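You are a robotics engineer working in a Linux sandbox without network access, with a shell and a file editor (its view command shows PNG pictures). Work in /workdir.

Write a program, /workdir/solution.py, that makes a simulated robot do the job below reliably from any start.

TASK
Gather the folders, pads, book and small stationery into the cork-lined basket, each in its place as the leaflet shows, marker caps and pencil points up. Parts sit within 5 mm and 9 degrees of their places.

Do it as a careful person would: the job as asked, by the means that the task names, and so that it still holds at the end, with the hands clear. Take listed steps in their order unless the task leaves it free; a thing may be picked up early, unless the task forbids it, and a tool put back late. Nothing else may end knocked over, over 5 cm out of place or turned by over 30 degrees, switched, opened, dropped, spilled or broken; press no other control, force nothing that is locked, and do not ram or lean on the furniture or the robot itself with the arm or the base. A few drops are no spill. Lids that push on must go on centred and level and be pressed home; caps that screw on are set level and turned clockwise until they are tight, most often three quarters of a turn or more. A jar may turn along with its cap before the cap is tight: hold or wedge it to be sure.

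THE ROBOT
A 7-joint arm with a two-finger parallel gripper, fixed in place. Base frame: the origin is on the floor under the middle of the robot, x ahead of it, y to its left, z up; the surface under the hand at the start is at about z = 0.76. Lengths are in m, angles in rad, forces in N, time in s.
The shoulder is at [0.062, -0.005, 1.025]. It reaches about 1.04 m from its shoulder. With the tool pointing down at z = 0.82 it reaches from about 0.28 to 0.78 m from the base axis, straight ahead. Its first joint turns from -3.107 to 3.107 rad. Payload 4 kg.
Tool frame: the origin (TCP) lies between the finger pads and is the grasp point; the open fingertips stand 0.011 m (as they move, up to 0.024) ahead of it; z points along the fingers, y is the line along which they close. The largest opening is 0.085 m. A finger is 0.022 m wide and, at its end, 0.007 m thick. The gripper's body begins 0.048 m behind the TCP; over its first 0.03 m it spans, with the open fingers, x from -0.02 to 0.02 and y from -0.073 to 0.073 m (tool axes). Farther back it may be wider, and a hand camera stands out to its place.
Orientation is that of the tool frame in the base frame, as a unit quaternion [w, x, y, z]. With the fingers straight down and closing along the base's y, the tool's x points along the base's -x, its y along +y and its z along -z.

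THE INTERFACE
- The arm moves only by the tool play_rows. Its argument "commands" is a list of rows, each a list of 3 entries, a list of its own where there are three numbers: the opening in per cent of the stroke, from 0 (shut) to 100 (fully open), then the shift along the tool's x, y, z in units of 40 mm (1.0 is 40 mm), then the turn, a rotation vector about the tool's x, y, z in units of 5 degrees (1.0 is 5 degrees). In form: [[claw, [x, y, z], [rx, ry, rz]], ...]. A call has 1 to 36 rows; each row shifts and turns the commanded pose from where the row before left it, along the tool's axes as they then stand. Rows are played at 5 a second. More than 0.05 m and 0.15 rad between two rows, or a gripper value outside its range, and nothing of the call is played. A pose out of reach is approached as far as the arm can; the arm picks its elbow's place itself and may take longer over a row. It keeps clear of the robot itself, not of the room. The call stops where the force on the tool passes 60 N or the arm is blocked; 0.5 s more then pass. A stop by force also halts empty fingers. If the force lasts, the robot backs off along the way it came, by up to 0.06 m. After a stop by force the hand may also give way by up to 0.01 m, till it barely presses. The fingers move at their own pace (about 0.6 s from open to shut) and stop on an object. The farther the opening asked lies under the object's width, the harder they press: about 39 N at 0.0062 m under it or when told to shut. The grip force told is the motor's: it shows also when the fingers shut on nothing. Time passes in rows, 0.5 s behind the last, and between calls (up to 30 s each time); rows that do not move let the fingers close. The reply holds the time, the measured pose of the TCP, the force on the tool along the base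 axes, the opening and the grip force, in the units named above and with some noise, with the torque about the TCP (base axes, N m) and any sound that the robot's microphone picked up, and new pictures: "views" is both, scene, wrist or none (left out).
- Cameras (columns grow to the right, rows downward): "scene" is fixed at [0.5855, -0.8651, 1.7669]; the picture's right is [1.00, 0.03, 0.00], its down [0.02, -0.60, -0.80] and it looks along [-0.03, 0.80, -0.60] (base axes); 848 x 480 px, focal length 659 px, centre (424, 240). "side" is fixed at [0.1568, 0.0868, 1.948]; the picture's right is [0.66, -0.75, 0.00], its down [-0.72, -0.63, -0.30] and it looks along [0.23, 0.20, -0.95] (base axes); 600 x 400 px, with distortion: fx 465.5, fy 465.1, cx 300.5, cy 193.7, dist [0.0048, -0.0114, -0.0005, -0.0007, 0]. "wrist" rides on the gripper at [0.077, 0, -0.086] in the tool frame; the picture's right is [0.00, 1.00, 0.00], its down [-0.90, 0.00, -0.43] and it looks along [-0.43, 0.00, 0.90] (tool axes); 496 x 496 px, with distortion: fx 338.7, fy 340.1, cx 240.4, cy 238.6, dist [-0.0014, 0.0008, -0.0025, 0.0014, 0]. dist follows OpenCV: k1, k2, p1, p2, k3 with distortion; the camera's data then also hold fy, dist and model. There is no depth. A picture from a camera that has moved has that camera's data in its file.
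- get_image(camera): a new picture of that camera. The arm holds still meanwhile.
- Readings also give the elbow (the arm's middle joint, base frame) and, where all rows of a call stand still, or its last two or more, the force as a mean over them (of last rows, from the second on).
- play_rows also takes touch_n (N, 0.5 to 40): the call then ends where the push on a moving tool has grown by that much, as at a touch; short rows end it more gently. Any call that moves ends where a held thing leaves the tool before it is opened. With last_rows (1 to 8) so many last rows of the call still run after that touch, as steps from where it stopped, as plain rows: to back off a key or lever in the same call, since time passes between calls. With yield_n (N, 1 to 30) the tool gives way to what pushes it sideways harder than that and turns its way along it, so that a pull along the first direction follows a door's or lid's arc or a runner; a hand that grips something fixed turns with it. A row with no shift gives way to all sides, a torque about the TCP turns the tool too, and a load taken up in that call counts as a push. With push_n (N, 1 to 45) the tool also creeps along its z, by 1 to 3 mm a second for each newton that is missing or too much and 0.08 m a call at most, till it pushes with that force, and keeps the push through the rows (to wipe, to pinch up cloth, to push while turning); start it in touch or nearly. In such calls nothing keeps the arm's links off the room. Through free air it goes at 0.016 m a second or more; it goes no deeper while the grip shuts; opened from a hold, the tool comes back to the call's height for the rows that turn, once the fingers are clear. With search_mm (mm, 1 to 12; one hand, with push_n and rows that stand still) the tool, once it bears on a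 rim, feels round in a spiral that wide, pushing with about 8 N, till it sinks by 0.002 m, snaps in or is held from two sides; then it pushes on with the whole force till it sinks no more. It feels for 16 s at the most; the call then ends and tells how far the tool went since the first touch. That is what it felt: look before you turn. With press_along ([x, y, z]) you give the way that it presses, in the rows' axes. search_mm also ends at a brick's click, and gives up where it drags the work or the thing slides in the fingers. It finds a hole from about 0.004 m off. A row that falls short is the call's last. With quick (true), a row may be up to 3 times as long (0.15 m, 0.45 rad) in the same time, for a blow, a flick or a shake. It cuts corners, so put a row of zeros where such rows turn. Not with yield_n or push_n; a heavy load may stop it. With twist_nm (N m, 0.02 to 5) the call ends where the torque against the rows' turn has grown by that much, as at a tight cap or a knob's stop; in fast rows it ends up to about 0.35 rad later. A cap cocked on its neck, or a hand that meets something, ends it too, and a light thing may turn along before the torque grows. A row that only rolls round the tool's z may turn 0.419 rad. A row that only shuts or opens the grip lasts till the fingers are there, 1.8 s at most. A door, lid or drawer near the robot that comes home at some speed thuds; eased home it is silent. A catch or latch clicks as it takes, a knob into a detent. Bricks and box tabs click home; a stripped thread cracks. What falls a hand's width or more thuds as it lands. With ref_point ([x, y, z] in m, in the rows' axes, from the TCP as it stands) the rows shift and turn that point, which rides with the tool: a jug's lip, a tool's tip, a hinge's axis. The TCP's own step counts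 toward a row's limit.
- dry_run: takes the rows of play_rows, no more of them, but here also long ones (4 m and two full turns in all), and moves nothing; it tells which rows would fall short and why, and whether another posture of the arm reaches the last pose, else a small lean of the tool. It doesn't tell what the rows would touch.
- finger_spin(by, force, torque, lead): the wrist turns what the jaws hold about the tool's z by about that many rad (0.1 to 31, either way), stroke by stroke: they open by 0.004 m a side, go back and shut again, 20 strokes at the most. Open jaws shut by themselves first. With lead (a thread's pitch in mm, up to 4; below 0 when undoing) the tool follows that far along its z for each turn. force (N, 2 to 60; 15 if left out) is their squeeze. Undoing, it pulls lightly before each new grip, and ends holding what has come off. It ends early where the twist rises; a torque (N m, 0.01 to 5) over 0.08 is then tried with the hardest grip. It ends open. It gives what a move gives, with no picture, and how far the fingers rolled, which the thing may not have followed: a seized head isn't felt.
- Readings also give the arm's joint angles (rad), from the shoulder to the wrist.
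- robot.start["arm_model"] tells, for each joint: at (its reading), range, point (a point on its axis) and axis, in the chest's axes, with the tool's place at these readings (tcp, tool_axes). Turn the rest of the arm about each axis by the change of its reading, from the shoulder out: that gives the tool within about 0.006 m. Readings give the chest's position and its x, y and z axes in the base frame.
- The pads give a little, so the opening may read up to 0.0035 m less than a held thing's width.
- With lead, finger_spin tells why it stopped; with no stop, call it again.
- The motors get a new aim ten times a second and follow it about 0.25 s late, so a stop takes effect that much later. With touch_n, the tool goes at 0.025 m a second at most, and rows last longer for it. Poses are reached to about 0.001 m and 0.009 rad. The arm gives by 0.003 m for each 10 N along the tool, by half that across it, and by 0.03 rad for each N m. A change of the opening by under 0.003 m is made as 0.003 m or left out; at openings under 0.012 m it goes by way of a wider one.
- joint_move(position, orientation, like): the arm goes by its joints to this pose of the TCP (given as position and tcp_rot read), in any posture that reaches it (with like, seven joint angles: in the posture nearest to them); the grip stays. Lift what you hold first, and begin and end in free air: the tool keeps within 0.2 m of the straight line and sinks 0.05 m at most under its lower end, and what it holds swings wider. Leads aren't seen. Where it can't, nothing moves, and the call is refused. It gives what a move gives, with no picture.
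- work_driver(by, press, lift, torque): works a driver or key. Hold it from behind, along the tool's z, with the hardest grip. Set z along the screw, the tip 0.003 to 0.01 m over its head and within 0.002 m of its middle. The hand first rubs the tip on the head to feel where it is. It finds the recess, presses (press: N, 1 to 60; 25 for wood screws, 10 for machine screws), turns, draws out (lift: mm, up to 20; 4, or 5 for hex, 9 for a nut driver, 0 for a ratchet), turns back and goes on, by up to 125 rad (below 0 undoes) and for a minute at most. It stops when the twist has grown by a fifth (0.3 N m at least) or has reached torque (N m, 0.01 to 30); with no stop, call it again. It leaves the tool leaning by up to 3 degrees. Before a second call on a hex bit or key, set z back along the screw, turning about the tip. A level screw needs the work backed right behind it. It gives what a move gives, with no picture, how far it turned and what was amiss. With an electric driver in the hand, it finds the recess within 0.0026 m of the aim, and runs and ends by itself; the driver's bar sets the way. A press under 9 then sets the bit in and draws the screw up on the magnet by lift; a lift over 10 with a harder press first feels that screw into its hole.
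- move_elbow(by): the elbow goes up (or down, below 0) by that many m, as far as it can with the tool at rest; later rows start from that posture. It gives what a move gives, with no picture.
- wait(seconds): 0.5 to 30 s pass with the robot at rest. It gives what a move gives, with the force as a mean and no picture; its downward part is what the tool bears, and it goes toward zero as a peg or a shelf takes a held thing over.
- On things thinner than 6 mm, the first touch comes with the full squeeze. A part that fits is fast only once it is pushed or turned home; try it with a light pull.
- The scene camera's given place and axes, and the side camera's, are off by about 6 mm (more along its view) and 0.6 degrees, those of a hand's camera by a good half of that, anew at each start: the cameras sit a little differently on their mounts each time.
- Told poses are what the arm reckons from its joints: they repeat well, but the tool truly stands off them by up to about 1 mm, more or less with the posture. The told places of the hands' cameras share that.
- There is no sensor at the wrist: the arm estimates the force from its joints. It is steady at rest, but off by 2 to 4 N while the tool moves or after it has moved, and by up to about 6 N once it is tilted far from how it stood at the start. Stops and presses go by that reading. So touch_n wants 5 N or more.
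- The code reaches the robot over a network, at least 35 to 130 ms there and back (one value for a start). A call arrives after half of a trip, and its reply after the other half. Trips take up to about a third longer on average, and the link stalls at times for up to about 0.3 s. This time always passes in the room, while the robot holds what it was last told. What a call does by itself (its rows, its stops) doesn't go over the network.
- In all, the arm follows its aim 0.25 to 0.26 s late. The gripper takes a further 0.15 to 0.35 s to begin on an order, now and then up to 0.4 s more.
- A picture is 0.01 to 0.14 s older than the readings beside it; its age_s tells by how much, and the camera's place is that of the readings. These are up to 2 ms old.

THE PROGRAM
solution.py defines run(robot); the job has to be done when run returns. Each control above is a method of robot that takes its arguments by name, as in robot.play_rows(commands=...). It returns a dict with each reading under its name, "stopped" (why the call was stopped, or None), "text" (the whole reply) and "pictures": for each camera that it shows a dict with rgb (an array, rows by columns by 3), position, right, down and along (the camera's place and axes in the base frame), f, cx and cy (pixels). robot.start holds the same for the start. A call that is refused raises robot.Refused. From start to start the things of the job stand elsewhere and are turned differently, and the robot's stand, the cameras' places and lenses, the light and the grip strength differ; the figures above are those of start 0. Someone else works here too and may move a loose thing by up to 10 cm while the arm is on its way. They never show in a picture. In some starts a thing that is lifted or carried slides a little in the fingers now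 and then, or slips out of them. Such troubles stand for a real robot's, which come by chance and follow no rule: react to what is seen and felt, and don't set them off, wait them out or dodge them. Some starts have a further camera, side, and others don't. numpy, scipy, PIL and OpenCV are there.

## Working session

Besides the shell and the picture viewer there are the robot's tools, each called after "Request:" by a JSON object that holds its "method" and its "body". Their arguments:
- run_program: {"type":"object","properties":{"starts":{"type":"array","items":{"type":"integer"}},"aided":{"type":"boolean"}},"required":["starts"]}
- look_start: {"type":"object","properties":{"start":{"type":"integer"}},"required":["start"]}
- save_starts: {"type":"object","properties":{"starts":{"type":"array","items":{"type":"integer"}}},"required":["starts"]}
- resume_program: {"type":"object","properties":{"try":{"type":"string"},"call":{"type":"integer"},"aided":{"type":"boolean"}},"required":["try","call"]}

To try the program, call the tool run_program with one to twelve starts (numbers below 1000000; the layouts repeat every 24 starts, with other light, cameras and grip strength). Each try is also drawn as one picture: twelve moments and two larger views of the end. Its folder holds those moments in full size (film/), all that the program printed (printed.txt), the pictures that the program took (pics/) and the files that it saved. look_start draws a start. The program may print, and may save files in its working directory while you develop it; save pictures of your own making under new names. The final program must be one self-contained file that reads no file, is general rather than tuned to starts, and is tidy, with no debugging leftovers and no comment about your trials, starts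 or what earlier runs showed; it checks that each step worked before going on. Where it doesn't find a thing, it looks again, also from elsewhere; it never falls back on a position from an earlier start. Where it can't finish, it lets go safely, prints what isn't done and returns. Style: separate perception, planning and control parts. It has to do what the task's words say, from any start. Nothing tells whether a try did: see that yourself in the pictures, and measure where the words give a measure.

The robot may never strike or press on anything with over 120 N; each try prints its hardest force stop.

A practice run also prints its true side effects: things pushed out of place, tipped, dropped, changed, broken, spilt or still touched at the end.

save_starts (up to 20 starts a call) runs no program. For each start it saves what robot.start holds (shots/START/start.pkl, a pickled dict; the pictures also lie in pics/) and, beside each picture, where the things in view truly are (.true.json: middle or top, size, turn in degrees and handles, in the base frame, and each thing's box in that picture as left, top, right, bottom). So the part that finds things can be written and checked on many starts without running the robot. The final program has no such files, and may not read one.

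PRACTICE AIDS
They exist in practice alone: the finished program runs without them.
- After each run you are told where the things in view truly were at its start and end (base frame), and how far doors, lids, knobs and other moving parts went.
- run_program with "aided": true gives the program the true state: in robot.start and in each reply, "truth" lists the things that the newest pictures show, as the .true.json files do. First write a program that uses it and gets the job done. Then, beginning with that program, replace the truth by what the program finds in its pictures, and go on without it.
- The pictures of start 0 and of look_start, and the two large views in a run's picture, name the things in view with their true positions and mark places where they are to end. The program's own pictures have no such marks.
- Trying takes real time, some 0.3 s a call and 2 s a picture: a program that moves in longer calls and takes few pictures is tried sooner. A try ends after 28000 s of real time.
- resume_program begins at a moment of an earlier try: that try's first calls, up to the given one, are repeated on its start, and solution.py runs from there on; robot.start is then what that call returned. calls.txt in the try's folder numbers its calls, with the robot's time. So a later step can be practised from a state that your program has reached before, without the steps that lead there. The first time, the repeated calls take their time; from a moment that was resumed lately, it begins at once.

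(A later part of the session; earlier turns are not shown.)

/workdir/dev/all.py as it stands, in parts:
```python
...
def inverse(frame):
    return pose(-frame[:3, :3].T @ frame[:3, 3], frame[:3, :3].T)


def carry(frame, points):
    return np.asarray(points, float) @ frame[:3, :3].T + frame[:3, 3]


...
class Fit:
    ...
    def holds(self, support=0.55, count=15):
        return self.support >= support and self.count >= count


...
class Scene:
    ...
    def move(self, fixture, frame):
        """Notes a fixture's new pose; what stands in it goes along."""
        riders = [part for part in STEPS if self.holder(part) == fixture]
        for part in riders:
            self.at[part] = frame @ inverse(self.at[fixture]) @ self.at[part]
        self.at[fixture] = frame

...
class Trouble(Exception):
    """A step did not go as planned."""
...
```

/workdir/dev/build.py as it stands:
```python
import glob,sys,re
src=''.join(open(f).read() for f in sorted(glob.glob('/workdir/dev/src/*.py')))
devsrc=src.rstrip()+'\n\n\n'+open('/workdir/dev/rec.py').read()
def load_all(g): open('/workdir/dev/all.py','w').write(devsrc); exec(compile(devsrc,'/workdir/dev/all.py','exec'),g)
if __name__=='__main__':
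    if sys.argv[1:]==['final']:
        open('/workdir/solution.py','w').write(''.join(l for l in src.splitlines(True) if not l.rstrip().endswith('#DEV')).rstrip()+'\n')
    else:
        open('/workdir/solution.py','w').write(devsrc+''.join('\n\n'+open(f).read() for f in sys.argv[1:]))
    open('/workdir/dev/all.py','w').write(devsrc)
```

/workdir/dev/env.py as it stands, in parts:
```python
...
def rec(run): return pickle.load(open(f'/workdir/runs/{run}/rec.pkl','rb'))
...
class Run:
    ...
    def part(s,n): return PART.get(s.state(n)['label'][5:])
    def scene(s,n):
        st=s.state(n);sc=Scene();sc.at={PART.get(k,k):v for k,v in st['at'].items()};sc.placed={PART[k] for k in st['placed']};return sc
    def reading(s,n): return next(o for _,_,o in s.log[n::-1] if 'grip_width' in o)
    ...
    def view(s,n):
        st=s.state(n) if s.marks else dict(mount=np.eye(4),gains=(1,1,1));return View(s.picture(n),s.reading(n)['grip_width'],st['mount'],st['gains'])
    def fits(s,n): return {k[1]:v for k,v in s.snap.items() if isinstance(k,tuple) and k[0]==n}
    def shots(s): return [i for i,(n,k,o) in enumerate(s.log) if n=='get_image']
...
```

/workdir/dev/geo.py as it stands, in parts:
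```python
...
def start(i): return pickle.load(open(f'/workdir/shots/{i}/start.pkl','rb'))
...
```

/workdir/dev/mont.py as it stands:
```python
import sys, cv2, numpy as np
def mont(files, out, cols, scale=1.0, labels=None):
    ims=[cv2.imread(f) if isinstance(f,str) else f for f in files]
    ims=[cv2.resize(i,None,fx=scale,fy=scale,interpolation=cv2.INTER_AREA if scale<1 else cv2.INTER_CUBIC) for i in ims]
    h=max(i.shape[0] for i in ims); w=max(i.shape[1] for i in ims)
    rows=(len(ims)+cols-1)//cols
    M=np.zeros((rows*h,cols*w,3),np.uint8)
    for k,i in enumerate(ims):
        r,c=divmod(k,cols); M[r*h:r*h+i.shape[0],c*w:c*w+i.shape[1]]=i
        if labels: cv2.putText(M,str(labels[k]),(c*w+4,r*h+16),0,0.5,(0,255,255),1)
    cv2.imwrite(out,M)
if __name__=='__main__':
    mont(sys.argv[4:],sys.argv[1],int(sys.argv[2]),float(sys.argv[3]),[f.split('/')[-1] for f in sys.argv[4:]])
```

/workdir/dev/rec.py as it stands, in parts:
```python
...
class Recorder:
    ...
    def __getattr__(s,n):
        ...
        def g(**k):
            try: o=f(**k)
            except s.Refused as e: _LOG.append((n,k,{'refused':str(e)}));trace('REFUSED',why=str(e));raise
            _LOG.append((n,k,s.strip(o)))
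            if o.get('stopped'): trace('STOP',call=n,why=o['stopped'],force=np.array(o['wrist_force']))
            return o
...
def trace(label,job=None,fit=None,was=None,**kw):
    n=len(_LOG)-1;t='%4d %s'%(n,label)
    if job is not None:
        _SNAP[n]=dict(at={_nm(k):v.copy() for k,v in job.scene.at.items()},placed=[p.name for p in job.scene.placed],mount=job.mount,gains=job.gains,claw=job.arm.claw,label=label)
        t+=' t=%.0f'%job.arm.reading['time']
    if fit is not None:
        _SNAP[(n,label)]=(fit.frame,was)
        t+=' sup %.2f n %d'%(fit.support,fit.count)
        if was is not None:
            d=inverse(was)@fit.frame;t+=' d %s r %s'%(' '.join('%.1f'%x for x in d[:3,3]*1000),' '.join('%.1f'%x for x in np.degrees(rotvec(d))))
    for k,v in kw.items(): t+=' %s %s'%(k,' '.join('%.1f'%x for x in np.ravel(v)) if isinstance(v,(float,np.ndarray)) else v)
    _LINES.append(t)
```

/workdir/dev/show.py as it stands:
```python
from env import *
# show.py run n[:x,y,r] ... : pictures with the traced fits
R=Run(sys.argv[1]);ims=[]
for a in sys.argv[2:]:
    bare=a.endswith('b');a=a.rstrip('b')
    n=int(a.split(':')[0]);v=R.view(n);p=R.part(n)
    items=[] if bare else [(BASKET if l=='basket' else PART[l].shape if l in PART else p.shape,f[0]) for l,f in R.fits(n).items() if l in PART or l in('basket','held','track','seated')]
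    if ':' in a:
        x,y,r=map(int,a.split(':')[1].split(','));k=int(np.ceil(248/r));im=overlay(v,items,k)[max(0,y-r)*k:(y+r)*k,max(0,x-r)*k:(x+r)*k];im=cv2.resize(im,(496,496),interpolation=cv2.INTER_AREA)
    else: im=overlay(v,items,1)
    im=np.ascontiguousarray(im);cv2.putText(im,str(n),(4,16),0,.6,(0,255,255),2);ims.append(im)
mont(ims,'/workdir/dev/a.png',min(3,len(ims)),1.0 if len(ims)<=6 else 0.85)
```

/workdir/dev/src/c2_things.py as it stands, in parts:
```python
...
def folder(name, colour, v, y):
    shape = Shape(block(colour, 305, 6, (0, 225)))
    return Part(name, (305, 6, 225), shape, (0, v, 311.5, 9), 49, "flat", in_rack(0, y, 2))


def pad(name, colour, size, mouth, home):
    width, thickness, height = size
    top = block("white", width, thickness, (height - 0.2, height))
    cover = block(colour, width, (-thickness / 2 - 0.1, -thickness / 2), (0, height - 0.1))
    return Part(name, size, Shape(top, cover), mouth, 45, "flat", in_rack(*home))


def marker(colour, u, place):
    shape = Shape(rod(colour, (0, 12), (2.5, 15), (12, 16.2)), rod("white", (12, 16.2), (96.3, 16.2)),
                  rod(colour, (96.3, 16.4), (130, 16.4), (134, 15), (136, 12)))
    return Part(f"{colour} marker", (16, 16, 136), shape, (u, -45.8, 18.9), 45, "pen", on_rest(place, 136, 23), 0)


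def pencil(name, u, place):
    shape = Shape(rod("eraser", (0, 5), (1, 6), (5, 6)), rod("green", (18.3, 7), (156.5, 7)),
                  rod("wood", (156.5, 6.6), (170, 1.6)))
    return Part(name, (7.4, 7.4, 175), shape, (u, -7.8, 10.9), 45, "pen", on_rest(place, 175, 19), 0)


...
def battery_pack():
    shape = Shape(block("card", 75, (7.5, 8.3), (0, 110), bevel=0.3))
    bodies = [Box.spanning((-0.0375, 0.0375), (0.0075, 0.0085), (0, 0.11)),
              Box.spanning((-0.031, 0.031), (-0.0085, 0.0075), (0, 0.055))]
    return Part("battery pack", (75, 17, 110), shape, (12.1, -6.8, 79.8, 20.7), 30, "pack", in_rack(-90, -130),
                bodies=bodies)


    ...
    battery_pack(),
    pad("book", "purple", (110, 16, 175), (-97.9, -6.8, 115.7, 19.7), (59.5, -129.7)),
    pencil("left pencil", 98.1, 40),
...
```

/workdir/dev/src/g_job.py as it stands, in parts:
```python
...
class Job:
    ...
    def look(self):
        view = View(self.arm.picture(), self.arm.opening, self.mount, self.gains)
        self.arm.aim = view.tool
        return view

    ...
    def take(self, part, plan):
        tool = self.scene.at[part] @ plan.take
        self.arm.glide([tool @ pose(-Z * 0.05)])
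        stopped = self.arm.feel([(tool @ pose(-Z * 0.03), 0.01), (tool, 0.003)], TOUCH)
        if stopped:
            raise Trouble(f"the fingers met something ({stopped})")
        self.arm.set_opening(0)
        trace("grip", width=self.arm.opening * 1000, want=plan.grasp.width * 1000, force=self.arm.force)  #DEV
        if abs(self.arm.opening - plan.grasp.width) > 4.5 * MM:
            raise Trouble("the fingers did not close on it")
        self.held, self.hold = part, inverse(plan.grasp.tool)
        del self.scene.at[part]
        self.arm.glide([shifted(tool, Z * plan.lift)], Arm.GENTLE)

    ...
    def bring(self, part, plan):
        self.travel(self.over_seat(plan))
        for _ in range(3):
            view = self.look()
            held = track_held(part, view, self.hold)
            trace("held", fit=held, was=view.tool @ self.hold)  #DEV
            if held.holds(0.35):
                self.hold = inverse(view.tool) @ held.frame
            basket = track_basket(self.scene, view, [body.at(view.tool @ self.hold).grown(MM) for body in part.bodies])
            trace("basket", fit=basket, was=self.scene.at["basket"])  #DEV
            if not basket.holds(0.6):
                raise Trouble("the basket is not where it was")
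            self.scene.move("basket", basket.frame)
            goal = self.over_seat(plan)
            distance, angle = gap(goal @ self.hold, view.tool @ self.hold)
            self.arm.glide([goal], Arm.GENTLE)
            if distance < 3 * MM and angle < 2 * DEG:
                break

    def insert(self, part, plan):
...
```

```bash
cd /workdir && tail -n +12 runs/008_start0/trace.txt
```

```text
  44 ==== manila folder t=78
  44 plan cost 1.0 short 0.0 lean 0.0
  50 track sup 0.91 n 77 d 0.0 -0.3 0.1 r 0.1 -0.0 -0.0
  53 grip width 6.0 want 6.0 force -0.9 -0.4 0.4
  59 held sup 0.88 n 26 d -5.0 -0.7 0.5 r -0.0 -0.0 0.2
  59 basket sup 0.95 n 480 d 0.6 -0.8 0.3 r -0.1 0.0 0.1
  61 held sup 0.88 n 26 d -0.5 -0.0 0.1 r 0.0 -0.0 0.0
  61 basket sup 0.95 n 458 d -0.1 -0.1 -0.2 r -0.0 0.0 0.0
  63 STOP call play_rows why stopped in row 9: the force on the tool changed by as much as was asked; the commanded pose now lies on the row's line, as far along as the tool got force -0.2 1.6 0.0
  63 insert offset 0.0 0.0 sunk -2.4 force -0.2 1.6 0.0 stopped stopped in row 9: the force on the tool changed by as much as was asked; the commanded pose now lies on the row's line, as far along as the tool got
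  65 STOP call play_rows why stopped in row 33: the force on the tool changed by as much as was asked; the commanded pose now lies on the row's line, as far along as the tool got force -1.1 1.0 0.8
  65 insert offset 0.0 1.3 sunk 45.7 force -1.1 1.0 0.8 stopped stopped in row 33: the force on the tool changed by as much as was asked; the commanded pose now lies on the row's line, as far along as the tool got
  68 seated sup 0.89 n 65 d 0.0 0.0 9.4 r -0.2 0.0 -0.4
  68 ==== payroll folder t=136
  68 plan cost 1.8 short 0.0 lean 0.0
  74 track sup 0.46 n 118 d 0.5 -1.7 -0.1 r -0.7 0.0 -0.0
  77 grip width 6.0 want 6.0 force -0.4 1.7 0.6
  83 held sup 0.62 n 65 d 3.1 1.5 -6.0 r 0.1 -0.1 0.2
  83 basket sup 0.94 n 640 d 0.2 1.0 0.1 r -0.0 0.0 -0.2
  85 held sup 0.63 n 68 d 0.4 -0.0 -2.3 r 0.0 -0.1 -0.0
  85 basket sup 0.94 n 630 d 0.1 -0.1 -0.3 r -0.0 0.0 -0.0
  87 insert offset 0.0 0.0 sunk 48.6 force -0.1 0.7 -1.4 stopped None
  90 seated sup 0.32 n 113 d 0.0 -0.0 -14.6 r 0.0 -0.5 0.1
  90 ==== blue steno pad t=192
  90 plan cost 1.8 short 0.0 lean 0.0
  95 track sup 0.72 n 97 d 1.8 0.7 -0.3 r 0.2 0.0 -0.1
  98 grip width 8.0 want 8.0 force -1.0 0.7 1.4
 104 held sup 0.63 n 89 d -4.0 -0.0 -2.7 r -0.0 0.4 0.2
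 104 basket sup 0.93 n 502 d -1.0 -0.6 -0.5 r -0.0 -0.0 0.2
 106 held sup 0.62 n 89 d -1.3 -0.2 -0.5 r -0.1 0.3 -0.0
 106 basket sup 0.94 n 497 d -0.0 -0.0 -0.1 r -0.0 -0.0 0.0
 108 insert offset 0.0 0.0 sunk 45.5 force 0.7 -0.1 -1.6 stopped None
 111 seated sup 0.57 n 101 d -0.1 0.0 -10.8 r -0.1 -1.1 -0.3
 111 ==== yellow steno pad t=240
 111 plan cost 2.0 short 0.0 lean 0.0
 116 track sup 0.79 n 90 d -0.6 -0.1 -0.0 r 0.1 -0.0 -0.0
 119 grip width 8.0 want 8.0 force -0.5 0.5 0.4
 124 held sup 0.61 n 67 d 0.8 -0.4 -1.8 r -0.0 -0.1 0.2
 124 basket sup 0.96 n 584 d 0.5 0.3 0.6 r -0.0 -0.0 -0.0
 126 insert offset 0.0 0.0 sunk 46.0 force -1.0 1.4 -3.0 stopped None
 129 seated sup 0.60 n 93 d 0.9 0.1 -5.4 r -0.2 -0.5 0.3
 129 ==== black notebook t=285
 129 plan cost 4.0 short 10.0 lean 0.0
 134 track sup 0.58 n 97 d 2.0 0.3 -0.1 r -0.1 0.0 -0.1
 137 grip width 8.0 want 8.0 force 0.1 2.5 0.5
 143 held sup 0.62 n 88 d -3.1 -1.8 -2.2 r -0.6 0.0 0.2
 143 basket sup 0.94 n 404 d -0.5 -0.2 -0.8 r 0.0 -0.0 0.1
 145 insert offset 0.0 0.0 sunk 34.7 force -1.1 0.5 -1.1 stopped None
 148 seated sup 0.18 n 127 d -4.1 2.7 27.1 r 0.9 -4.7 -1.6
 148 ==== red notebook t=327
 148 plan cost 4.3 short 10.0 lean 0.0
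 153 track sup 0.68 n 93 d 0.0 -0.0 -0.1 r -0.0 0.0 -0.2
 156 grip width 8.0 want 8.0 force 1.3 1.0 1.4
 161 held sup 0.72 n 69 d -0.9 0.1 -2.4 r 0.0 0.2 0.2
 161 basket sup 0.94 n 485 d 0.6 0.2 0.7 r 0.0 0.0 -0.1
 163 held sup 0.73 n 69 d -0.8 -0.0 -0.3 r -0.0 0.2 -0.0
 163 basket sup 0.95 n 481 d 0.1 0.5 -0.1 r 0.0 -0.0 0.0
 165 insert offset 0.0 0.0 sunk 34.4 force 0.9 2.0 -1.6 stopped None
 168 seated sup 0.60 n 93 d -0.2 0.0 -5.9 r -0.1 0.0 -0.3
 168 ==== battery pack t=372
 168 plan cost 0.3 short 0.0 lean 0.0
 173 track sup 0.56 n 82 d -0.4 1.0 -0.6 r 0.6 -0.0 0.6
 176 grip width 64.0 want 62.0 force -0.7 -0.3 0.2
 181 held sup 0.30 n 93 d 3.3 12.7 -9.0 r 0.0 -0.2 -0.5
 181 basket sup 0.91 n 365 d -0.6 0.4 0.7 r 0.1 -0.1 -0.0
 183 insert offset 0.0 0.0 sunk 28.3 force 0.2 -0.7 -1.6 stopped None
 186 seated sup 0.27 n 91 d -1.3 3.3 0.8 r -1.6 -0.0 0.1
 186 ==== book t=416
 186 plan cost 4.0 short 10.0 lean 0.0
 192 track sup 0.64 n 87 d -0.4 1.0 -0.2 r 0.2 -0.0 -0.2
 195 grip width 16.0 want 16.0 force 0.7 0.9 0.7
 200 held sup 0.59 n 90 d -1.4 -0.1 -3.4 r -0.0 0.3 0.2
 200 basket sup 0.96 n 341 d 0.1 -0.4 -0.9 r 0.0 0.0 -0.0
 202 held sup 0.62 n 88 d -1.2 -0.2 -0.5 r -0.1 0.3 -0.0
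 202 basket sup 0.96 n 341 d 0.0 -0.4 -0.2 r 0.0 0.0 -0.0
 204 insert offset 0.0 0.0 sunk 34.7 force -0.4 1.1 -1.3 stopped None
 207 seated sup 0.61 n 85 d -2.0 -0.1 -3.9 r -0.3 1.1 -0.3
 207 ==== left pencil t=466
 207 plan cost 1.9 short 0.0 lean 0.0
 212 track sup 0.80 n 130 d 0.0 0.7 0.4 r 0.1 -0.0 -0.0
 215 grip width 7.3 want 7.4 force 0.9 2.7 -0.9
 224 held sup 0.63 n 93 d -0.6 -0.8 0.7 r -0.2 -0.9 -0.0
 224 basket sup 0.97 n 45 d -0.2 1.1 0.7 r -0.0 0.0 -0.0
 226 insert offset 0.0 0.0 sunk 41.1 force 1.0 -6.7 1.3 stopped None
 229 seated sup 0.81 n 100 d 1.4 -0.8 5.6 r 2.4 1.2 0.3
 229 ==== right pencil t=530
 229 plan cost 4.1 short 6.0 lean 0.0
 237 track sup 0.86 n 133 d 0.0 -1.0 0.2 r 0.2 0.0 0.0
 240 grip width 7.3 want 7.4 force -0.6 1.5 0.6
 248 held sup 0.58 n 114 d 0.4 -0.7 0.3 r -0.1 -1.5 -0.0
 248 basket sup 0.00 n 0 d 0.0 0.0 0.0 r 0.0 0.0 0.0
```

```bash
cd /workdir && cat >> dev/env.py <<'EOF'
def things(o):
    t=o.get('truth') or [];return t['things'] if isinstance(t,dict) else t
def nearest(o,point):
    T=things(o)
    return min(T,key=lambda t:np.linalg.norm(np.array(t['centre'])-point)) if T else None
EOF
cat > dev/cmp.py <<'EOF'
from env import *
R=Run(sys.argv[1])
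for n in R.shots():
    p=R.part(n)
    for l,(f,was) in R.fits(n).items():
        if l in sys.argv[2].split(','):
            c=carry(f,Z*p.size[2]/2);t=nearest(R.log[n][2],c)
            if t is None: continue
            e=lambda fr:' '.join('%5.1f'%x for x in (carry(inverse(fr),t['centre'])-Z*p.size[2]/2)*1000)
            print(n,l,p.name,'| truth-fit',e(f),'| truth-prior',e(was),'| tilt',t.get('tilt'),t.get('foot_top_z'))
EOF
python3 dev/cmp.py 008 held,seated;python3 dev/show.py 008 83 104 173 181 212 224 229 248 186
```

```text
59 held manila folder | truth-fit   4.7   0.4  -0.1 | truth-prior  -0.3  -0.3   0.5 | tilt 0 [0.827, 1.054]
61 held manila folder | truth-fit   4.8   0.2  -0.4 | truth-prior   4.3   0.2  -0.3 | tilt 0 [0.827, 1.053]
68 seated manila folder | truth-fit   3.1   0.9  -8.4 | truth-prior   3.1   1.2   1.0 | tilt 0 [0.768, 0.993]
83 held payroll folder | truth-fit  -2.5  -1.5   6.2 | truth-prior   0.4  -0.2   0.2 | tilt 0 [0.826, 1.053]
85 held payroll folder | truth-fit  -3.2  -1.6   7.7 | truth-prior  -2.9  -1.6   5.3 | tilt 0 [0.832, 1.059]
90 seated payroll folder | truth-fit  -2.2  -1.5  15.8 | truth-prior  -3.2  -1.6   1.2 | tilt 0 [0.768, 0.993]
104 held blue steno pad | truth-fit   1.6  -0.0   3.7 | truth-prior  -1.7  -0.0   1.0 | tilt 0 [0.829, 1.043]
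106 held blue steno pad | truth-fit   2.1   0.5   3.7 | truth-prior   1.4   0.4   3.2 | tilt 0 [0.83, 1.045]
111 seated blue steno pad | truth-fit   5.1   0.6   9.0 | truth-prior   2.8   0.8  -1.7 | tilt 0 [0.768, 0.982]
124 held yellow steno pad | truth-fit  -0.4   0.2   1.3 | truth-prior   0.1  -0.2  -0.5 | tilt 0 [0.827, 1.042]
129 seated yellow steno pad | truth-fit  -1.1   1.2   3.1 | truth-prior  -1.1   1.7  -2.4 | tilt 0 [0.768, 0.982]
143 held black notebook | truth-fit  -0.8   1.0   2.2 | truth-prior  -3.8   0.2  -0.0 | tilt 0 [0.827, 1.023]
148 seated black notebook | truth-fit   9.1  -6.9 -29.5 | truth-prior  -0.9  -5.5  -2.1 | tilt 4 [0.768, 0.963]
161 held red notebook | truth-fit  -0.0   0.3   3.0 | truth-prior  -0.6   0.4   0.6 | tilt 0 [0.827, 1.023]
163 held red notebook | truth-fit  -0.6  -0.5   3.4 | truth-prior  -0.9  -0.5   3.1 | tilt 0 [0.83, 1.026]
168 seated red notebook | truth-fit  -0.5   0.4   3.2 | truth-prior  -0.6   0.7  -2.7 | tilt 0 [0.768, 0.963]
181 held battery pack | truth-fit  -3.3 -12.8   9.3 | truth-prior  -0.4  -0.1   0.2 | tilt 1 [0.827, 0.938]
186 seated battery pack | truth-fit   0.3  -4.6   1.2 | truth-prior  -1.0   0.3   2.1 | tilt 0 [0.788, 0.898]
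200 held book | truth-fit   1.8  -0.1   4.0 | truth-prior   0.9  -0.1   0.6 | tilt 0 [0.828, 1.003]
202 held book | truth-fit   2.7   0.1   4.5 | truth-prior   2.0   0.0   4.0 | tilt 1 [0.829, 1.006]
207 seated book | truth-fit   2.4   0.3   6.6 | truth-prior   2.2   0.7   2.7 | tilt 0 [0.773, 0.948]
224 held left pencil | truth-fit   1.5   0.8  -1.3 | truth-prior  -0.5   0.3  -0.6 | tilt 0 [0.826, 1.001]
229 seated left pencil | truth-fit  -3.0   4.5  -3.9 | truth-prior   0.1   0.2   1.9 | tilt 0 [0.773, 0.948]
248 held right pencil | truth-fit   1.3   0.9  -0.9 | truth-prior  -0.5   0.4  -0.6 | tilt 0 [0.827, 1.002]
```

View /workdir/dev/a.png

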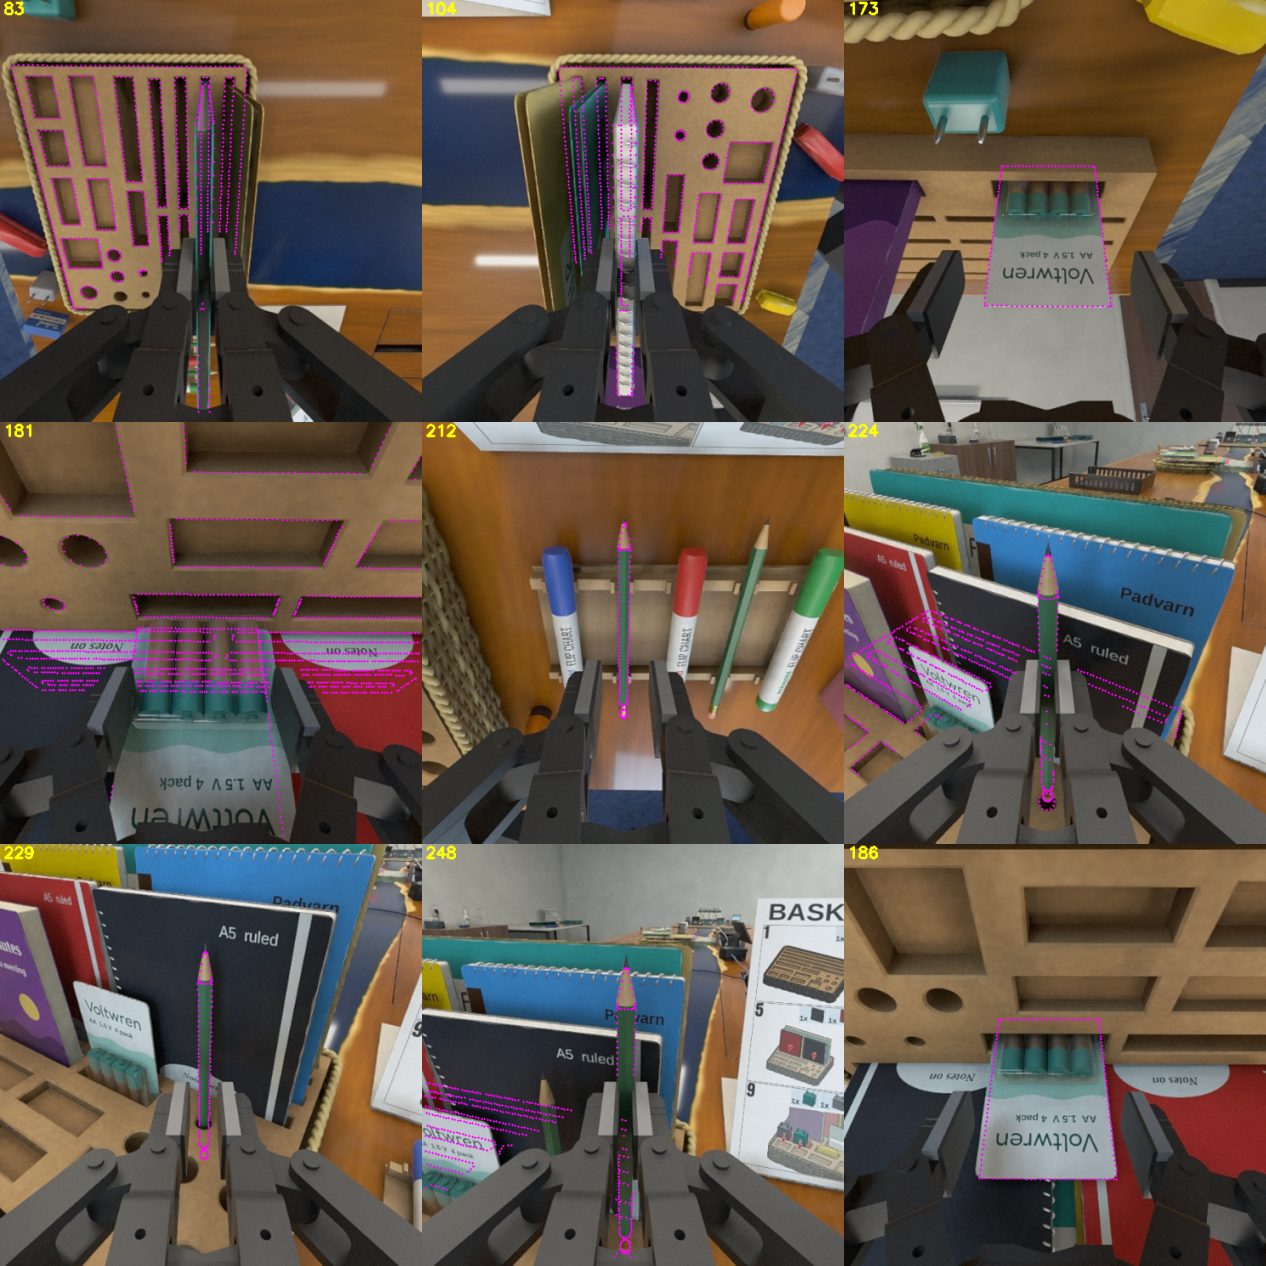

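```bash
cd /workdir && python3 - <<'EOF'
import sys; sys.path.insert(0,'/workdir/dev')
from env import *
R=Run('008')
for n in range(52,66):
    o=R.log[n][2];t=[t for t in things(o) if t['name']=='manila folder'];print(n,R.log[n][0],o.get('position'),t and t[0]['centre'],len(things(o)))
print(R.log[63][2]['text'][:900])
print({k for n,_,o in R.log for t in things(o) for k in [t['name']]})
EOF
python3 - <<'EOF'
p='/workdir/dev/src/c2_things.py';s=open(p).read()
s=s.replace('(0, v, 311.5, 9), 49,','(0, v, 311.5, 9), 48.5,')
s=s.replace('''def pad(name, colour, size, mouth, home):''','''def pad(name, colour, size, mouth, home, depth=48.5):''').replace('mouth, 45, "flat"','mouth, depth, "flat"')
s=s.replace('(59.5, -129.7)),','(59.5, -129.7), 43.5),').replace('79.8, 20.7), 30,','79.8, 20.7), 28.5,').replace('(u, -7.8, 10.9), 45,','(u, -7.8, 10.9), 43.5,').replace('(u, -45.8, 18.9), 45,','(u, -45.8, 18.9), 43.5,')
open(p,'w').write(s)
p='/workdir/dev/src/g_job.py';s=open(p).read()
s=s.replace('''            if held.holds(0.35):
                self.hold = inverse(view.tool) @ held.frame
''','')
s=s.replace('''            if not basket.holds(0.6):
                raise Trouble("the basket is not where it was")
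            self.scene.move("basket", basket.frame)
''','''            if basket.count >= 100:
                if not basket.holds(0.6):
                    raise Trouble("the basket is not where it was")
                self.scene.move("basket", basket.frame)
''')
s=s.replace('''        self.held, self.hold = part, inverse(plan.grasp.tool)
''','''        self.held, self.hold = part, inverse(plan.grasp.tool)
        self.look()  #DEV
''')
open(p,'w').write(s)
p='/workdir/dev/rec.py';s=open(p).read()
s=s.replace("why=o['stopped']","why=o['stopped'][:70]").replace("if isinstance(v,(float,np.ndarray)) else v)","if isinstance(v,(float,np.ndarray)) else str(v)[:70])")
open(p,'w').write(s)
EOF
python3 dev/build.py
```

```text
52 play_rows [0.1957, 0.6707, 0.9905] [0.132, 0.612, 0.878] 16
53 play_rows [0.1956, 0.6708, 0.9906] [0.132, 0.612, 0.878] 16
54 play_rows [0.1961, 0.6718, 1.0356] [0.133, 0.612, 0.923] 16
55 play_rows [0.0832, 0.5732, 1.2299] [0.02, 0.514, 1.117] 16
56 joint_move [0.3165, 0.458, 1.2316] [0.228, 0.459, 1.12] 16
57 joint_move [0.4544, 0.2597, 1.2307] [0.392, 0.321, 1.118] 16
58 play_rows [0.5797, 0.3449, 1.0532] [0.518, 0.406, 0.941] 16
59 get_image None [0.518, 0.406, 0.941] 16
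60 play_rows [0.5831, 0.3401, 1.0529] [0.521, 0.401, 0.94] 16
61 get_image None [0.521, 0.401, 0.94] 16
62 play_rows [0.5833, 0.339, 1.0526] [0.522, 0.4, 0.939] 16
63 play_rows [0.5831, 0.3398, 1.0433] [0.522, 0.401, 0.93] 16
64 play_rows [0.5831, 0.3394, 1.0488] [0.522, 0.401, 0.936] 16
65 play_rows [0.5838, 0.3411, 0.994] [0.522, 0.403, 0.882] 16
time: 123.1
position: [0.5831, 0.3398, 1.0433]
tcp_rot: [0.065, 0.91, -0.376, 0.164]
wrist_force: [-0.2, 1.6, 0.0]
moment: [-0.43, -0.18, -0.22]
grip_width: 0.006
grip_force: 38.0
joint angles: [0.757, 0.773, 0.03, 0.771, 0.332, 1.573, -1.517]
elbow: [0.277, 0.198, 1.3259]
joints allow a turn about the tool's z of: [1.745, -4.712]
chest position: [-0.0, 0.0001, 1.0249]
chest axes: [[1.0, 0.0, 0.0], [0.0, 1.0, 0.0], [0.0, 0.0, 1.0]]
stopped in row 9: the force on the tool changed by as much as was asked; the commanded pose now lies on the row's line, as far along as the tool got
{'pencil', 'manila folder', 'stapler', 'spiral notebook', 'wall charger', 'flip chart marker', 'paperback book', 'steno pad', 'payroll folder', 'battery pack'}
```

Request:
{"method": "run_program", "body": {"starts": [0,1,2,4], "aided": true}}

```text
start 0: the program ran to its end; ended at 947 s after 397 calls; force stops 0; side effects: none; picture: runs/009_start0/film.png
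truly, at the start (base frame, m): manila folder middle [0.132, 0.612, 0.878], turned 41.0 degrees; payroll folder middle [0.105, 0.644, 0.878], turned 41.0 degrees; steno pad middle [0.222, 0.63, 0.872], turned 41.0 degrees; steno pad middle [0.129, 0.493, 0.872], turned 41.0 degrees; spiral notebook middle [0.25, 0.598, 0.862], turned 41.0 degrees; spiral notebook middle [0.101, 0.525, 0.862], turned 41.0 degrees; paperback book middle [0.262, 0.553, 0.852], turned 41.0 degrees; battery pack middle [0.149, 0.455, 0.82], turned 41.0 degrees; pencil middle [0.667, 0.14, 0.779], turned -44.0 degrees; pencil middle [0.725, 0.085, 0.779], turned -44.0 degrees; flip chart marker middle [0.696, 0.112, 0.783], turned -44.0 degrees; flip chart marker middle [0.754, 0.056, 0.783], turned -44.0 degrees; flip chart marker middle [0.639, 0.168, 0.783], turned -44.0 degrees; stapler middle [0.348, 0.142, 0.774], turned -174.0 degrees; stapler middle [0.164, 0.324, 0.774], turned 23.0 degrees; wall charger middle [0.431, 0.102, 0.79], turned 33.0 degrees
truly, at the end (base frame, m): manila folder middle [0.518, 0.405, 0.88], turned -45.0 degrees; payroll folder middle [0.501, 0.387, 0.88], turned -45.0 degrees; steno pad middle [0.427, 0.426, 0.875], turned -45.0 degrees; steno pad middle [0.537, 0.315, 0.875], turned -45.0 degrees; spiral notebook middle [0.408, 0.407, 0.865], turned -45.0 degrees; spiral notebook middle [0.518, 0.295, 0.865], turned -45.0 degrees; paperback book middle [0.372, 0.397, 0.86], turned -45.0 degrees; battery pack middle [0.449, 0.32, 0.843], turned -45.0 degrees; pencil middle [0.512, 0.263, 0.86], turned -15.0 degrees; pencil middle [0.538, 0.229, 0.86], turned -31.0 degrees; flip chart marker middle [0.461, 0.251, 0.846], turned -80.0 degrees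; flip chart marker middle [0.487, 0.226, 0.846], turned -1.0 degrees; flip chart marker middle [0.513, 0.201, 0.846], turned 5.0 degrees; stapler middle [0.332, 0.371, 0.821], turned -45.0 degrees; stapler middle [0.403, 0.302, 0.821], turned -45.0 degrees; wall charger middle [0.431, 0.102, 0.79], turned 33.0 degrees
Not done: it is not where it was.

start 1: the program ran to its end; ended at 64 s after 34 calls; force stops 0; side effects: none; picture: runs/009_start1/film.png
truly, at the start (base frame, m): manila folder middle [0.528, 0.376, 0.878], turned -23.0 degrees; payroll folder middle [0.545, 0.415, 0.878], turned -23.0 degrees; steno pad middle [0.584, 0.303, 0.872], turned -23.0 degrees; steno pad middle [0.421, 0.326, 0.872], turned -23.0 degrees; spiral notebook middle [0.568, 0.264, 0.862], turned -23.0 degrees; spiral notebook middle [0.437, 0.365, 0.862], turned -23.0 degrees; paperback book middle [0.533, 0.234, 0.852], turned -23.0 degrees; battery pack middle [0.395, 0.292, 0.82], turned -23.0 degrees; pencil middle [0.491, -0.322, 0.779], turned -76.0 degrees; pencil middle [0.511, -0.4, 0.779], turned -76.0 degrees; flip chart marker middle [0.501, -0.362, 0.783], turned -76.0 degrees; flip chart marker middle [0.521, -0.439, 0.783], turned -76.0 degrees; flip chart marker middle [0.481, -0.284, 0.783], turned -76.0 degrees; stapler middle [0.302, -0.144, 0.774], turned -148.0 degrees; stapler middle [0.328, 0.042, 0.774], turned -102.0 degrees; wall charger middle [0.285, -0.283, 0.79], turned 24.0 degrees
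truly, at the end (base frame, m): manila folder middle [0.528, 0.376, 0.878], turned -23.0 degrees; payroll folder middle [0.545, 0.415, 0.878], turned -23.0 degrees; steno pad middle [0.584, 0.303, 0.872], turned -23.0 degrees; steno pad middle [0.421, 0.326, 0.872], turned -23.0 degrees; spiral notebook middle [0.568, 0.264, 0.862], turned -23.0 degrees; spiral notebook middle [0.437, 0.365, 0.862], turned -23.0 degrees; paperback book middle [0.533, 0.234, 0.852], turned -23.0 degrees; battery pack middle [0.395, 0.292, 0.82], turned -23.0 degrees; pencil middle [0.491, -0.322, 0.779], turned -76.0 degrees; pencil middle [0.511, -0.4, 0.779], turned -76.0 degrees; flip chart marker middle [0.501, -0.362, 0.783], turned -76.0 degrees; flip chart marker middle [0.521, -0.439, 0.783], turned -76.0 degrees; flip chart marker middle [0.481, -0.284, 0.783], turned -76.0 degrees; stapler middle [0.302, -0.144, 0.774], turned -148.0 degrees; stapler middle [0.328, 0.042, 0.774], turned -102.0 degrees; wall charger middle [0.285, -0.283, 0.79], turned 24.0 degrees
Not done: the arm refused a joint move (it found no way there; nothing moved).

start 2: the program ran to its end; ended at 167 s after 77 calls; force stops 0; side effects: tidy pay folder is still touched; picture: runs/009_start2/film.png
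truly, at the start (base frame, m): manila folder middle [0.164, 0.581, 0.878], turned 53.0 degrees; payroll folder middle [0.13, 0.607, 0.878], turned 53.0 degrees; steno pad middle [0.249, 0.617, 0.872], turned 53.0 degrees; steno pad middle [0.185, 0.464, 0.872], turned 53.0 degrees; spiral notebook middle [0.282, 0.591, 0.862], turned 53.0 degrees; spiral notebook middle [0.152, 0.49, 0.862], turned 53.0 degrees; paperback book middle [0.303, 0.55, 0.852], turned 53.0 degrees; battery pack middle [0.212, 0.431, 0.82], turned 53.0 degrees; pencil middle [0.672, 0.127, 0.779], turned -46.0 degrees; pencil middle [0.728, 0.07, 0.779], turned -46.0 degrees; flip chart marker middle [0.7, 0.098, 0.783], turned -46.0 degrees; flip chart marker middle [0.756, 0.041, 0.783], turned -46.0 degrees; flip chart marker middle [0.644, 0.155, 0.783], turned -46.0 degrees; stapler middle [0.396, 0.098, 0.774], turned 158.0 degrees; stapler middle [0.249, 0.249, 0.774], turned -106.0 degrees; wall charger middle [0.79, -0.027, 0.79], turned -13.0 degrees
truly, at the end (base frame, m): manila folder middle [0.52, 0.405, 0.88], turned -45.0 degrees; payroll folder middle [0.008, 0.447, 1.102], turned 53.0 degrees; steno pad middle [0.249, 0.617, 0.872], turned 53.0 degrees; steno pad middle [0.185, 0.464, 0.872], turned 53.0 degrees; spiral notebook middle [0.282, 0.591, 0.862], turned 53.0 degrees; spiral notebook middle [0.152, 0.49, 0.862], turned 53.0 degrees; paperback book middle [0.303, 0.55, 0.852], turned 53.0 degrees; battery pack middle [0.212, 0.431, 0.82], turned 53.0 degrees; pencil middle [0.672, 0.127, 0.779], turned -46.0 degrees; pencil middle [0.728, 0.07, 0.779], turned -46.0 degrees; flip chart marker middle [0.7, 0.098, 0.783], turned -46.0 degrees; flip chart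 marker middle [0.756, 0.041, 0.783], turned -46.0 degrees; flip chart marker middle [0.644, 0.155, 0.783], turned -46.0 degrees; stapler middle [0.396, 0.098, 0.774], turned 158.0 degrees; stapler middle [0.249, 0.249, 0.774], turned -106.0 degrees; wall charger middle [0.79, -0.027, 0.79], turned -13.0 degrees
Not done: the arm fell short of its path (out of reach).

start 4: the program ran to its end; ended at 66 s after 34 calls; force stops 0; side effects: none; picture: runs/009_start4/film.png
truly, at the start (base frame, m): manila folder middle [0.51, 0.337, 0.878], turned -2.0 degrees; payroll folder middle [0.512, 0.379, 0.878], turned -2.0 degrees; steno pad middle [0.588, 0.288, 0.872], turned -2.0 degrees; steno pad middle [0.426, 0.253, 0.872], turned -2.0 degrees; spiral notebook middle [0.586, 0.246, 0.862], turned -2.0 degrees; spiral notebook middle [0.428, 0.295, 0.862], turned -2.0 degrees; paperback book middle [0.565, 0.205, 0.852], turned -2.0 degrees; battery pack middle [0.415, 0.211, 0.82], turned -2.0 degrees; pencil middle [0.514, -0.317, 0.779], turned -89.0 degrees; pencil middle [0.515, -0.397, 0.779], turned -89.0 degrees; flip chart marker middle [0.515, -0.358, 0.783], turned -89.0 degrees; flip chart marker middle [0.516, -0.438, 0.783], turned -89.0 degrees; flip chart marker middle [0.513, -0.278, 0.783], turned -89.0 degrees; stapler middle [0.306, -0.163, 0.774], turned -103.0 degrees; stapler middle [0.319, 0.089, 0.774], turned 43.0 degrees; wall charger middle [0.373, -0.273, 0.79], turned -58.0 degrees
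truly, at the end (base frame, m): manila folder middle [0.51, 0.337, 0.878], turned -2.0 degrees; payroll folder middle [0.512, 0.379, 0.878], turned -2.0 degrees; steno pad middle [0.588, 0.288, 0.872], turned -2.0 degrees; steno pad middle [0.426, 0.253, 0.872], turned -2.0 degrees; spiral notebook middle [0.586, 0.246, 0.862], turned -2.0 degrees; spiral notebook middle [0.428, 0.295, 0.862], turned -2.0 degrees; paperback book middle [0.565, 0.205, 0.852], turned -2.0 degrees; battery pack middle [0.415, 0.211, 0.82], turned -2.0 degrees; pencil middle [0.514, -0.317, 0.779], turned -89.0 degrees; pencil middle [0.515, -0.397, 0.779], turned -89.0 degrees; flip chart marker middle [0.515, -0.358, 0.783], turned -89.0 degrees; flip chart marker middle [0.516, -0.438, 0.783], turned -89.0 degrees; flip chart marker middle [0.513, -0.278, 0.783], turned -89.0 degrees; stapler middle [0.306, -0.163, 0.774], turned -103.0 degrees; stapler middle [0.319, 0.089, 0.774], turned 43.0 degrees; wall charger middle [0.373, -0.273, 0.79], turned -58.0 degrees
Not done: the arm refused a joint move (it found no way there; nothing moved).
```

```bash
cd /workdir; grep -v "held\|basket sup\|seated" runs/009_start0/trace.txt | tail -n +12 | cut -c1-110 | grep -v "grip width\|plan cost" | tail -42; for s in 1 2 4; do tail -4 runs/009_start$s/trace.txt; done; python3 - <<'EOF'
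import sys; sys.path.insert(0,'/workdir/dev')
from env import *
for r in ('009_start1','009_start4'):
    R=Run(r);n=len(R.log)-1;print(R.log[n][1],R.reading(n)['joint angles'],R.reading(n)['position'])
R=Run('009_start2');n=len(R.log)-1;print(R.log[n][2]['text'][:700]);print(R.reading(n-1)['joint angles'],R.reading(n-1)['position'])
EOF
```

```text
 111 track sup 0.72 n 90 d -0.8 -0.0 0.0 r 0.0 -0.0 0.0
 122 insert offset 0.0 0.0 sunk 45.4 force 0.9 0.7 -1.0 stopped None
 125 ==== black notebook t=276
 130 track sup 0.54 n 97 d 1.4 -0.3 -0.2 r -0.3 0.0 -0.1
 142 insert offset 0.0 0.0 sunk 37.4 force 1.1 0.1 -1.3 stopped None
 145 ==== red notebook t=318
 150 track sup 0.55 n 93 d -0.2 0.3 -0.0 r -0.1 -0.0 -0.1
 161 insert offset 0.0 0.0 sunk 38.2 force -0.5 0.0 0.0 stopped None
 164 ==== battery pack t=362
 169 track sup 0.58 n 83 d 0.1 1.5 -0.6 r 0.6 -0.0 0.4
 180 insert offset 0.0 0.0 sunk 28.7 force 1.0 -0.5 -1.8 stopped None
 183 ==== book t=406
 189 track sup 0.60 n 87 d -0.4 1.2 -0.2 r 0.2 -0.0 -0.2
 200 insert offset 0.0 0.0 sunk 40.7 force 1.4 0.7 -1.5 stopped None
 203 ==== left pencil t=455
 208 track sup 0.79 n 130 d -0.0 0.2 -0.5 r 0.1 0.0 -0.0
 223 insert offset 0.0 0.0 sunk 42.5 force 0.6 -3.3 -0.3 stopped None
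 226 ==== right pencil t=518
 234 track sup 0.85 n 133 d -0.0 -0.0 -0.1 r 0.2 0.0 -0.0
 248 insert offset 0.0 0.0 sunk 39.0 force 1.6 -0.9 -2.0 stopped None
 251 ==== red marker t=578
 260 track sup 0.86 n 114 d -0.1 -1.4 0.2 r 0.2 0.0 0.0
 275 insert offset 0.0 0.0 sunk 36.6 force -0.7 3.4 3.2 stopped None
 278 ==== green marker t=654
 287 track sup 0.86 n 115 d -0.0 -1.3 -0.5 r 0.2 -0.0 -0.0
 301 insert offset 0.0 0.0 sunk 27.4 force 1.2 -1.7 -2.0 stopped None
 304 ==== blue marker t=726
 313 track sup 0.77 n 113 d -0.0 -1.6 1.2 r 0.2 0.0 0.0
 328 STOP call play_rows why stopped in row 30: the force on the tool changed by as much as was ask force -0.3
 328 insert offset 0.0 0.0 sunk 36.2 force -0.3 -1.9 -2.0 stopped stopped in row 30: the force on the tool cha
 331 ==== yellow stapler t=788
 339 track sup 0.94 n 71 d -0.1 -0.4 -0.0 r 0.0 0.0 -0.1
 350 insert offset 0.0 0.0 sunk 7.9 force 0.8 1.0 2.0 stopped None
 353 ==== red stapler t=841
 358 track sup 0.92 n 93 d -0.6 0.1 0.0 r 0.0 -0.0 -0.1
 369 insert offset 0.0 0.0 sunk 4.1 force 0.3 1.5 -2.4 stopped None
 372 ==== teal charger t=884
 377 track sup 0.77 n 56 d -0.4 -0.3 0.1 r -0.0 0.0 0.3
 388 STOP call play_rows why stopped in row 18: the force on the tool changed by as much as was ask force -0.4
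 388 insert offset 0.0 0.0 sunk 14.7 force -0.4 1.5 0.9 stopped stopped in row 18: the force on the tool chang
 391 ==== grey charger t=926
 397 track sup 0.22 n 59 d -2.0 -1.3 -0.0 r 0.0 -0.0 -7.7
  22 calibrate sup 0.99 n 5072 mount -2.1 -0.7 -4.2 1.1 0.4 -1.8
  34 REFUSED why it found no way there; nothing moved
  65 ==== payroll folder t=135
  65 plan cost 1.7 short 0.0 lean 0.0
  71 track sup 0.46 n 109 d 0.5 -0.2 -0.1 r -0.2 0.0 0.2
  74 grip width 5.9 want 6.0 force -1.1 -0.3 1.6
  22 calibrate sup 1.00 n 5106 mount 1.0 0.3 -3.7 5.3 4.9 4.7
  34 REFUSED why it found no way there; nothing moved
{'position': [0.27157070378378584, -0.18167963619095864, 1.154014747080656], 'orientation': [np.float64(0.06402578220103244), np.float64(0.9333380922072666), np.float64(-0.2834127988331874), np.float64(0.2108503979270255)], 'like': [-0.826803125643839, -0.405326342400176, 0.0, 1.9067708945701856, -0.10839943895678816, 1.2087640698460465, 0.2536499888538075]} [-0.176, -0.473, -0.002, 1.929, -0.01, 1.255, 0.03] [0.3067, -0.039, 1.1543]
{'position': [0.27253671066838714, -0.18261696109063194, 1.1564161552536123], 'orientation': [np.float64(0.06410352204321244), np.float64(0.933233529553787), np.float64(-0.2837569174912602), np.float64(0.21082677617915238)], 'like': [-0.8248138320508626, -0.40128520960564745, 0.0, 1.8968441042731756, -0.10717350009892086, 1.2142941521295827, 0.2503170234649188]} [-0.185, -0.473, 0.002, 1.923, -0.019, 1.257, 0.045] [0.3076, -0.0398, 1.1568]
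time: 166.9
position: [-0.049, 0.3807, 1.2144]
tcp_rot: [0.006, -0.445, 0.895, -0.023]
wrist_force: [-0.4, 0.7, -1.3]
moment: [-0.36, 0.0, 0.13]
grip_width: 0.0059
grip_force: 25.9
joint angles: [1.22, 0.499, -1.333, 0.984, 0.529, 2.021, 1.766]
elbow: [0.1368, 0.1799, 1.3971]
out of reach, approached as far as the arm can: row 13 (row 13: the arm would meet the robot's body; short by 0.015 m and 0.0 rad)
joints allow a turn about the tool's z of: [0.0, -1.222]
chest position: [-0.0, -0.0002, 1.0246]
chest axes: [[1.0, 0.0, 0.0], [0.0, 1.0, -0.0001], [0.0, 0.0001, 1.0]]
[1.539, 0.597, -0.045, 1.066, 0.059, 1.508, 2.482] [0.0738, 0.5403, 1.0352]
```

```bash
cd /workdir && ls -l --time-style=full-iso runs/009_start*/pics/000_scene.png runs/009_start*/trace.txt | awk '{print $7,$9}'; python3 - <<'EOF'
import sys; sys.path.insert(0,'/workdir/dev')
from env import *
ims=[cv2.imread('runs/009_start2/film/'+sorted(os.listdir('runs/009_start2/film'))[-1]),cv2.imread('runs/009_start1/film/'+sorted(os.listdir('runs/009_start1/film'))[-1]),cv2.imread('start0/pics/000_side.png'),cv2.imread('runs/009_start4/pics/000_scene.png')]
ims=[cv2.resize(i,(int(i.shape[1]*400/i.shape[0]),400)) for i in ims]
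ims=[cv2.copyMakeBorder(i,0,0,0,710-i.shape[1],0) for i in ims]
cv2.imwrite('dev/a.png',np.vstack([np.hstack(ims[:2]),np.hstack(ims[2:])]))
for s in range(12):
    st=start(s);print(s,{k:np.round(v['position'],2).tolist() for k,v in st['pictures'].items() if k!='wrist'})
print(start(0)['arm_model'].keys(), start(0).keys())
EOF
```

```text
00:00:00.000000000 runs/009_start0/pics/000_scene.png
21:17:39.667022774 runs/009_start0/trace.txt
00:00:00.000000000 runs/009_start1/pics/000_scene.png
21:02:19.066253796 runs/009_start1/trace.txt
00:00:00.000000000 runs/009_start2/pics/000_scene.png
21:04:03.009849320 runs/009_start2/trace.txt
00:00:00.000000000 runs/009_start4/pics/000_scene.png
21:02:19.779983823 runs/009_start4/trace.txt
0 {'scene': [0.59, -0.87, 1.77], 'side': [0.16, 0.09, 1.95]}
1 {'scene': [-0.25, 0.86, 1.73], 'side': [0.03, -0.37, 2.26]}
2 {'scene': [0.13, -0.1, 2.2], 'side': [0.64, 0.52, 1.88]}
3 {'scene': [0.46, -1.06, 2.11], 'side': [0.47, -0.12, 1.89]}
4 {'scene': [0.22, -0.66, 1.64], 'side': [0.23, -0.11, 1.87]}
5 {'scene': [0.07, 0.5, 1.53], 'side': [0.13, -0.06, 2.2]}
6 {'scene': [0.46, -0.57, 2.05], 'side': [0.06, 0.1, 2.24]}
7 {'scene': [0.1, -0.68, 1.67], 'side': [-0.04, -0.22, 2.22]}
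8 {'scene': [0.5, -0.81, 2.32], 'side': [0.4, 0.37, 1.96]}
9 {'scene': [-0.3, 0.45, 1.59], 'side': [0.33, 0.06, 1.9]}
10 {'scene': [0.09, -0.58, 1.63], 'side': [0.13, -0.02, 1.87]}
11 {'scene': [0.12, 0.71, 1.59], 'side': [0.04, -0.01, 2.24]}
dict_keys(['at', 'range', 'point', 'axis', 'slides', 'tcp', 'tool_axes']) dict_keys(['stopped', 'text', 'time', 'position', 'tcp_rot', 'wrist_force', 'moment', 'grip_width', 'grip_force', 'joint angles', 'elbow', 'chest position', 'chest axes', 'pictures', 'arm_model'])
```

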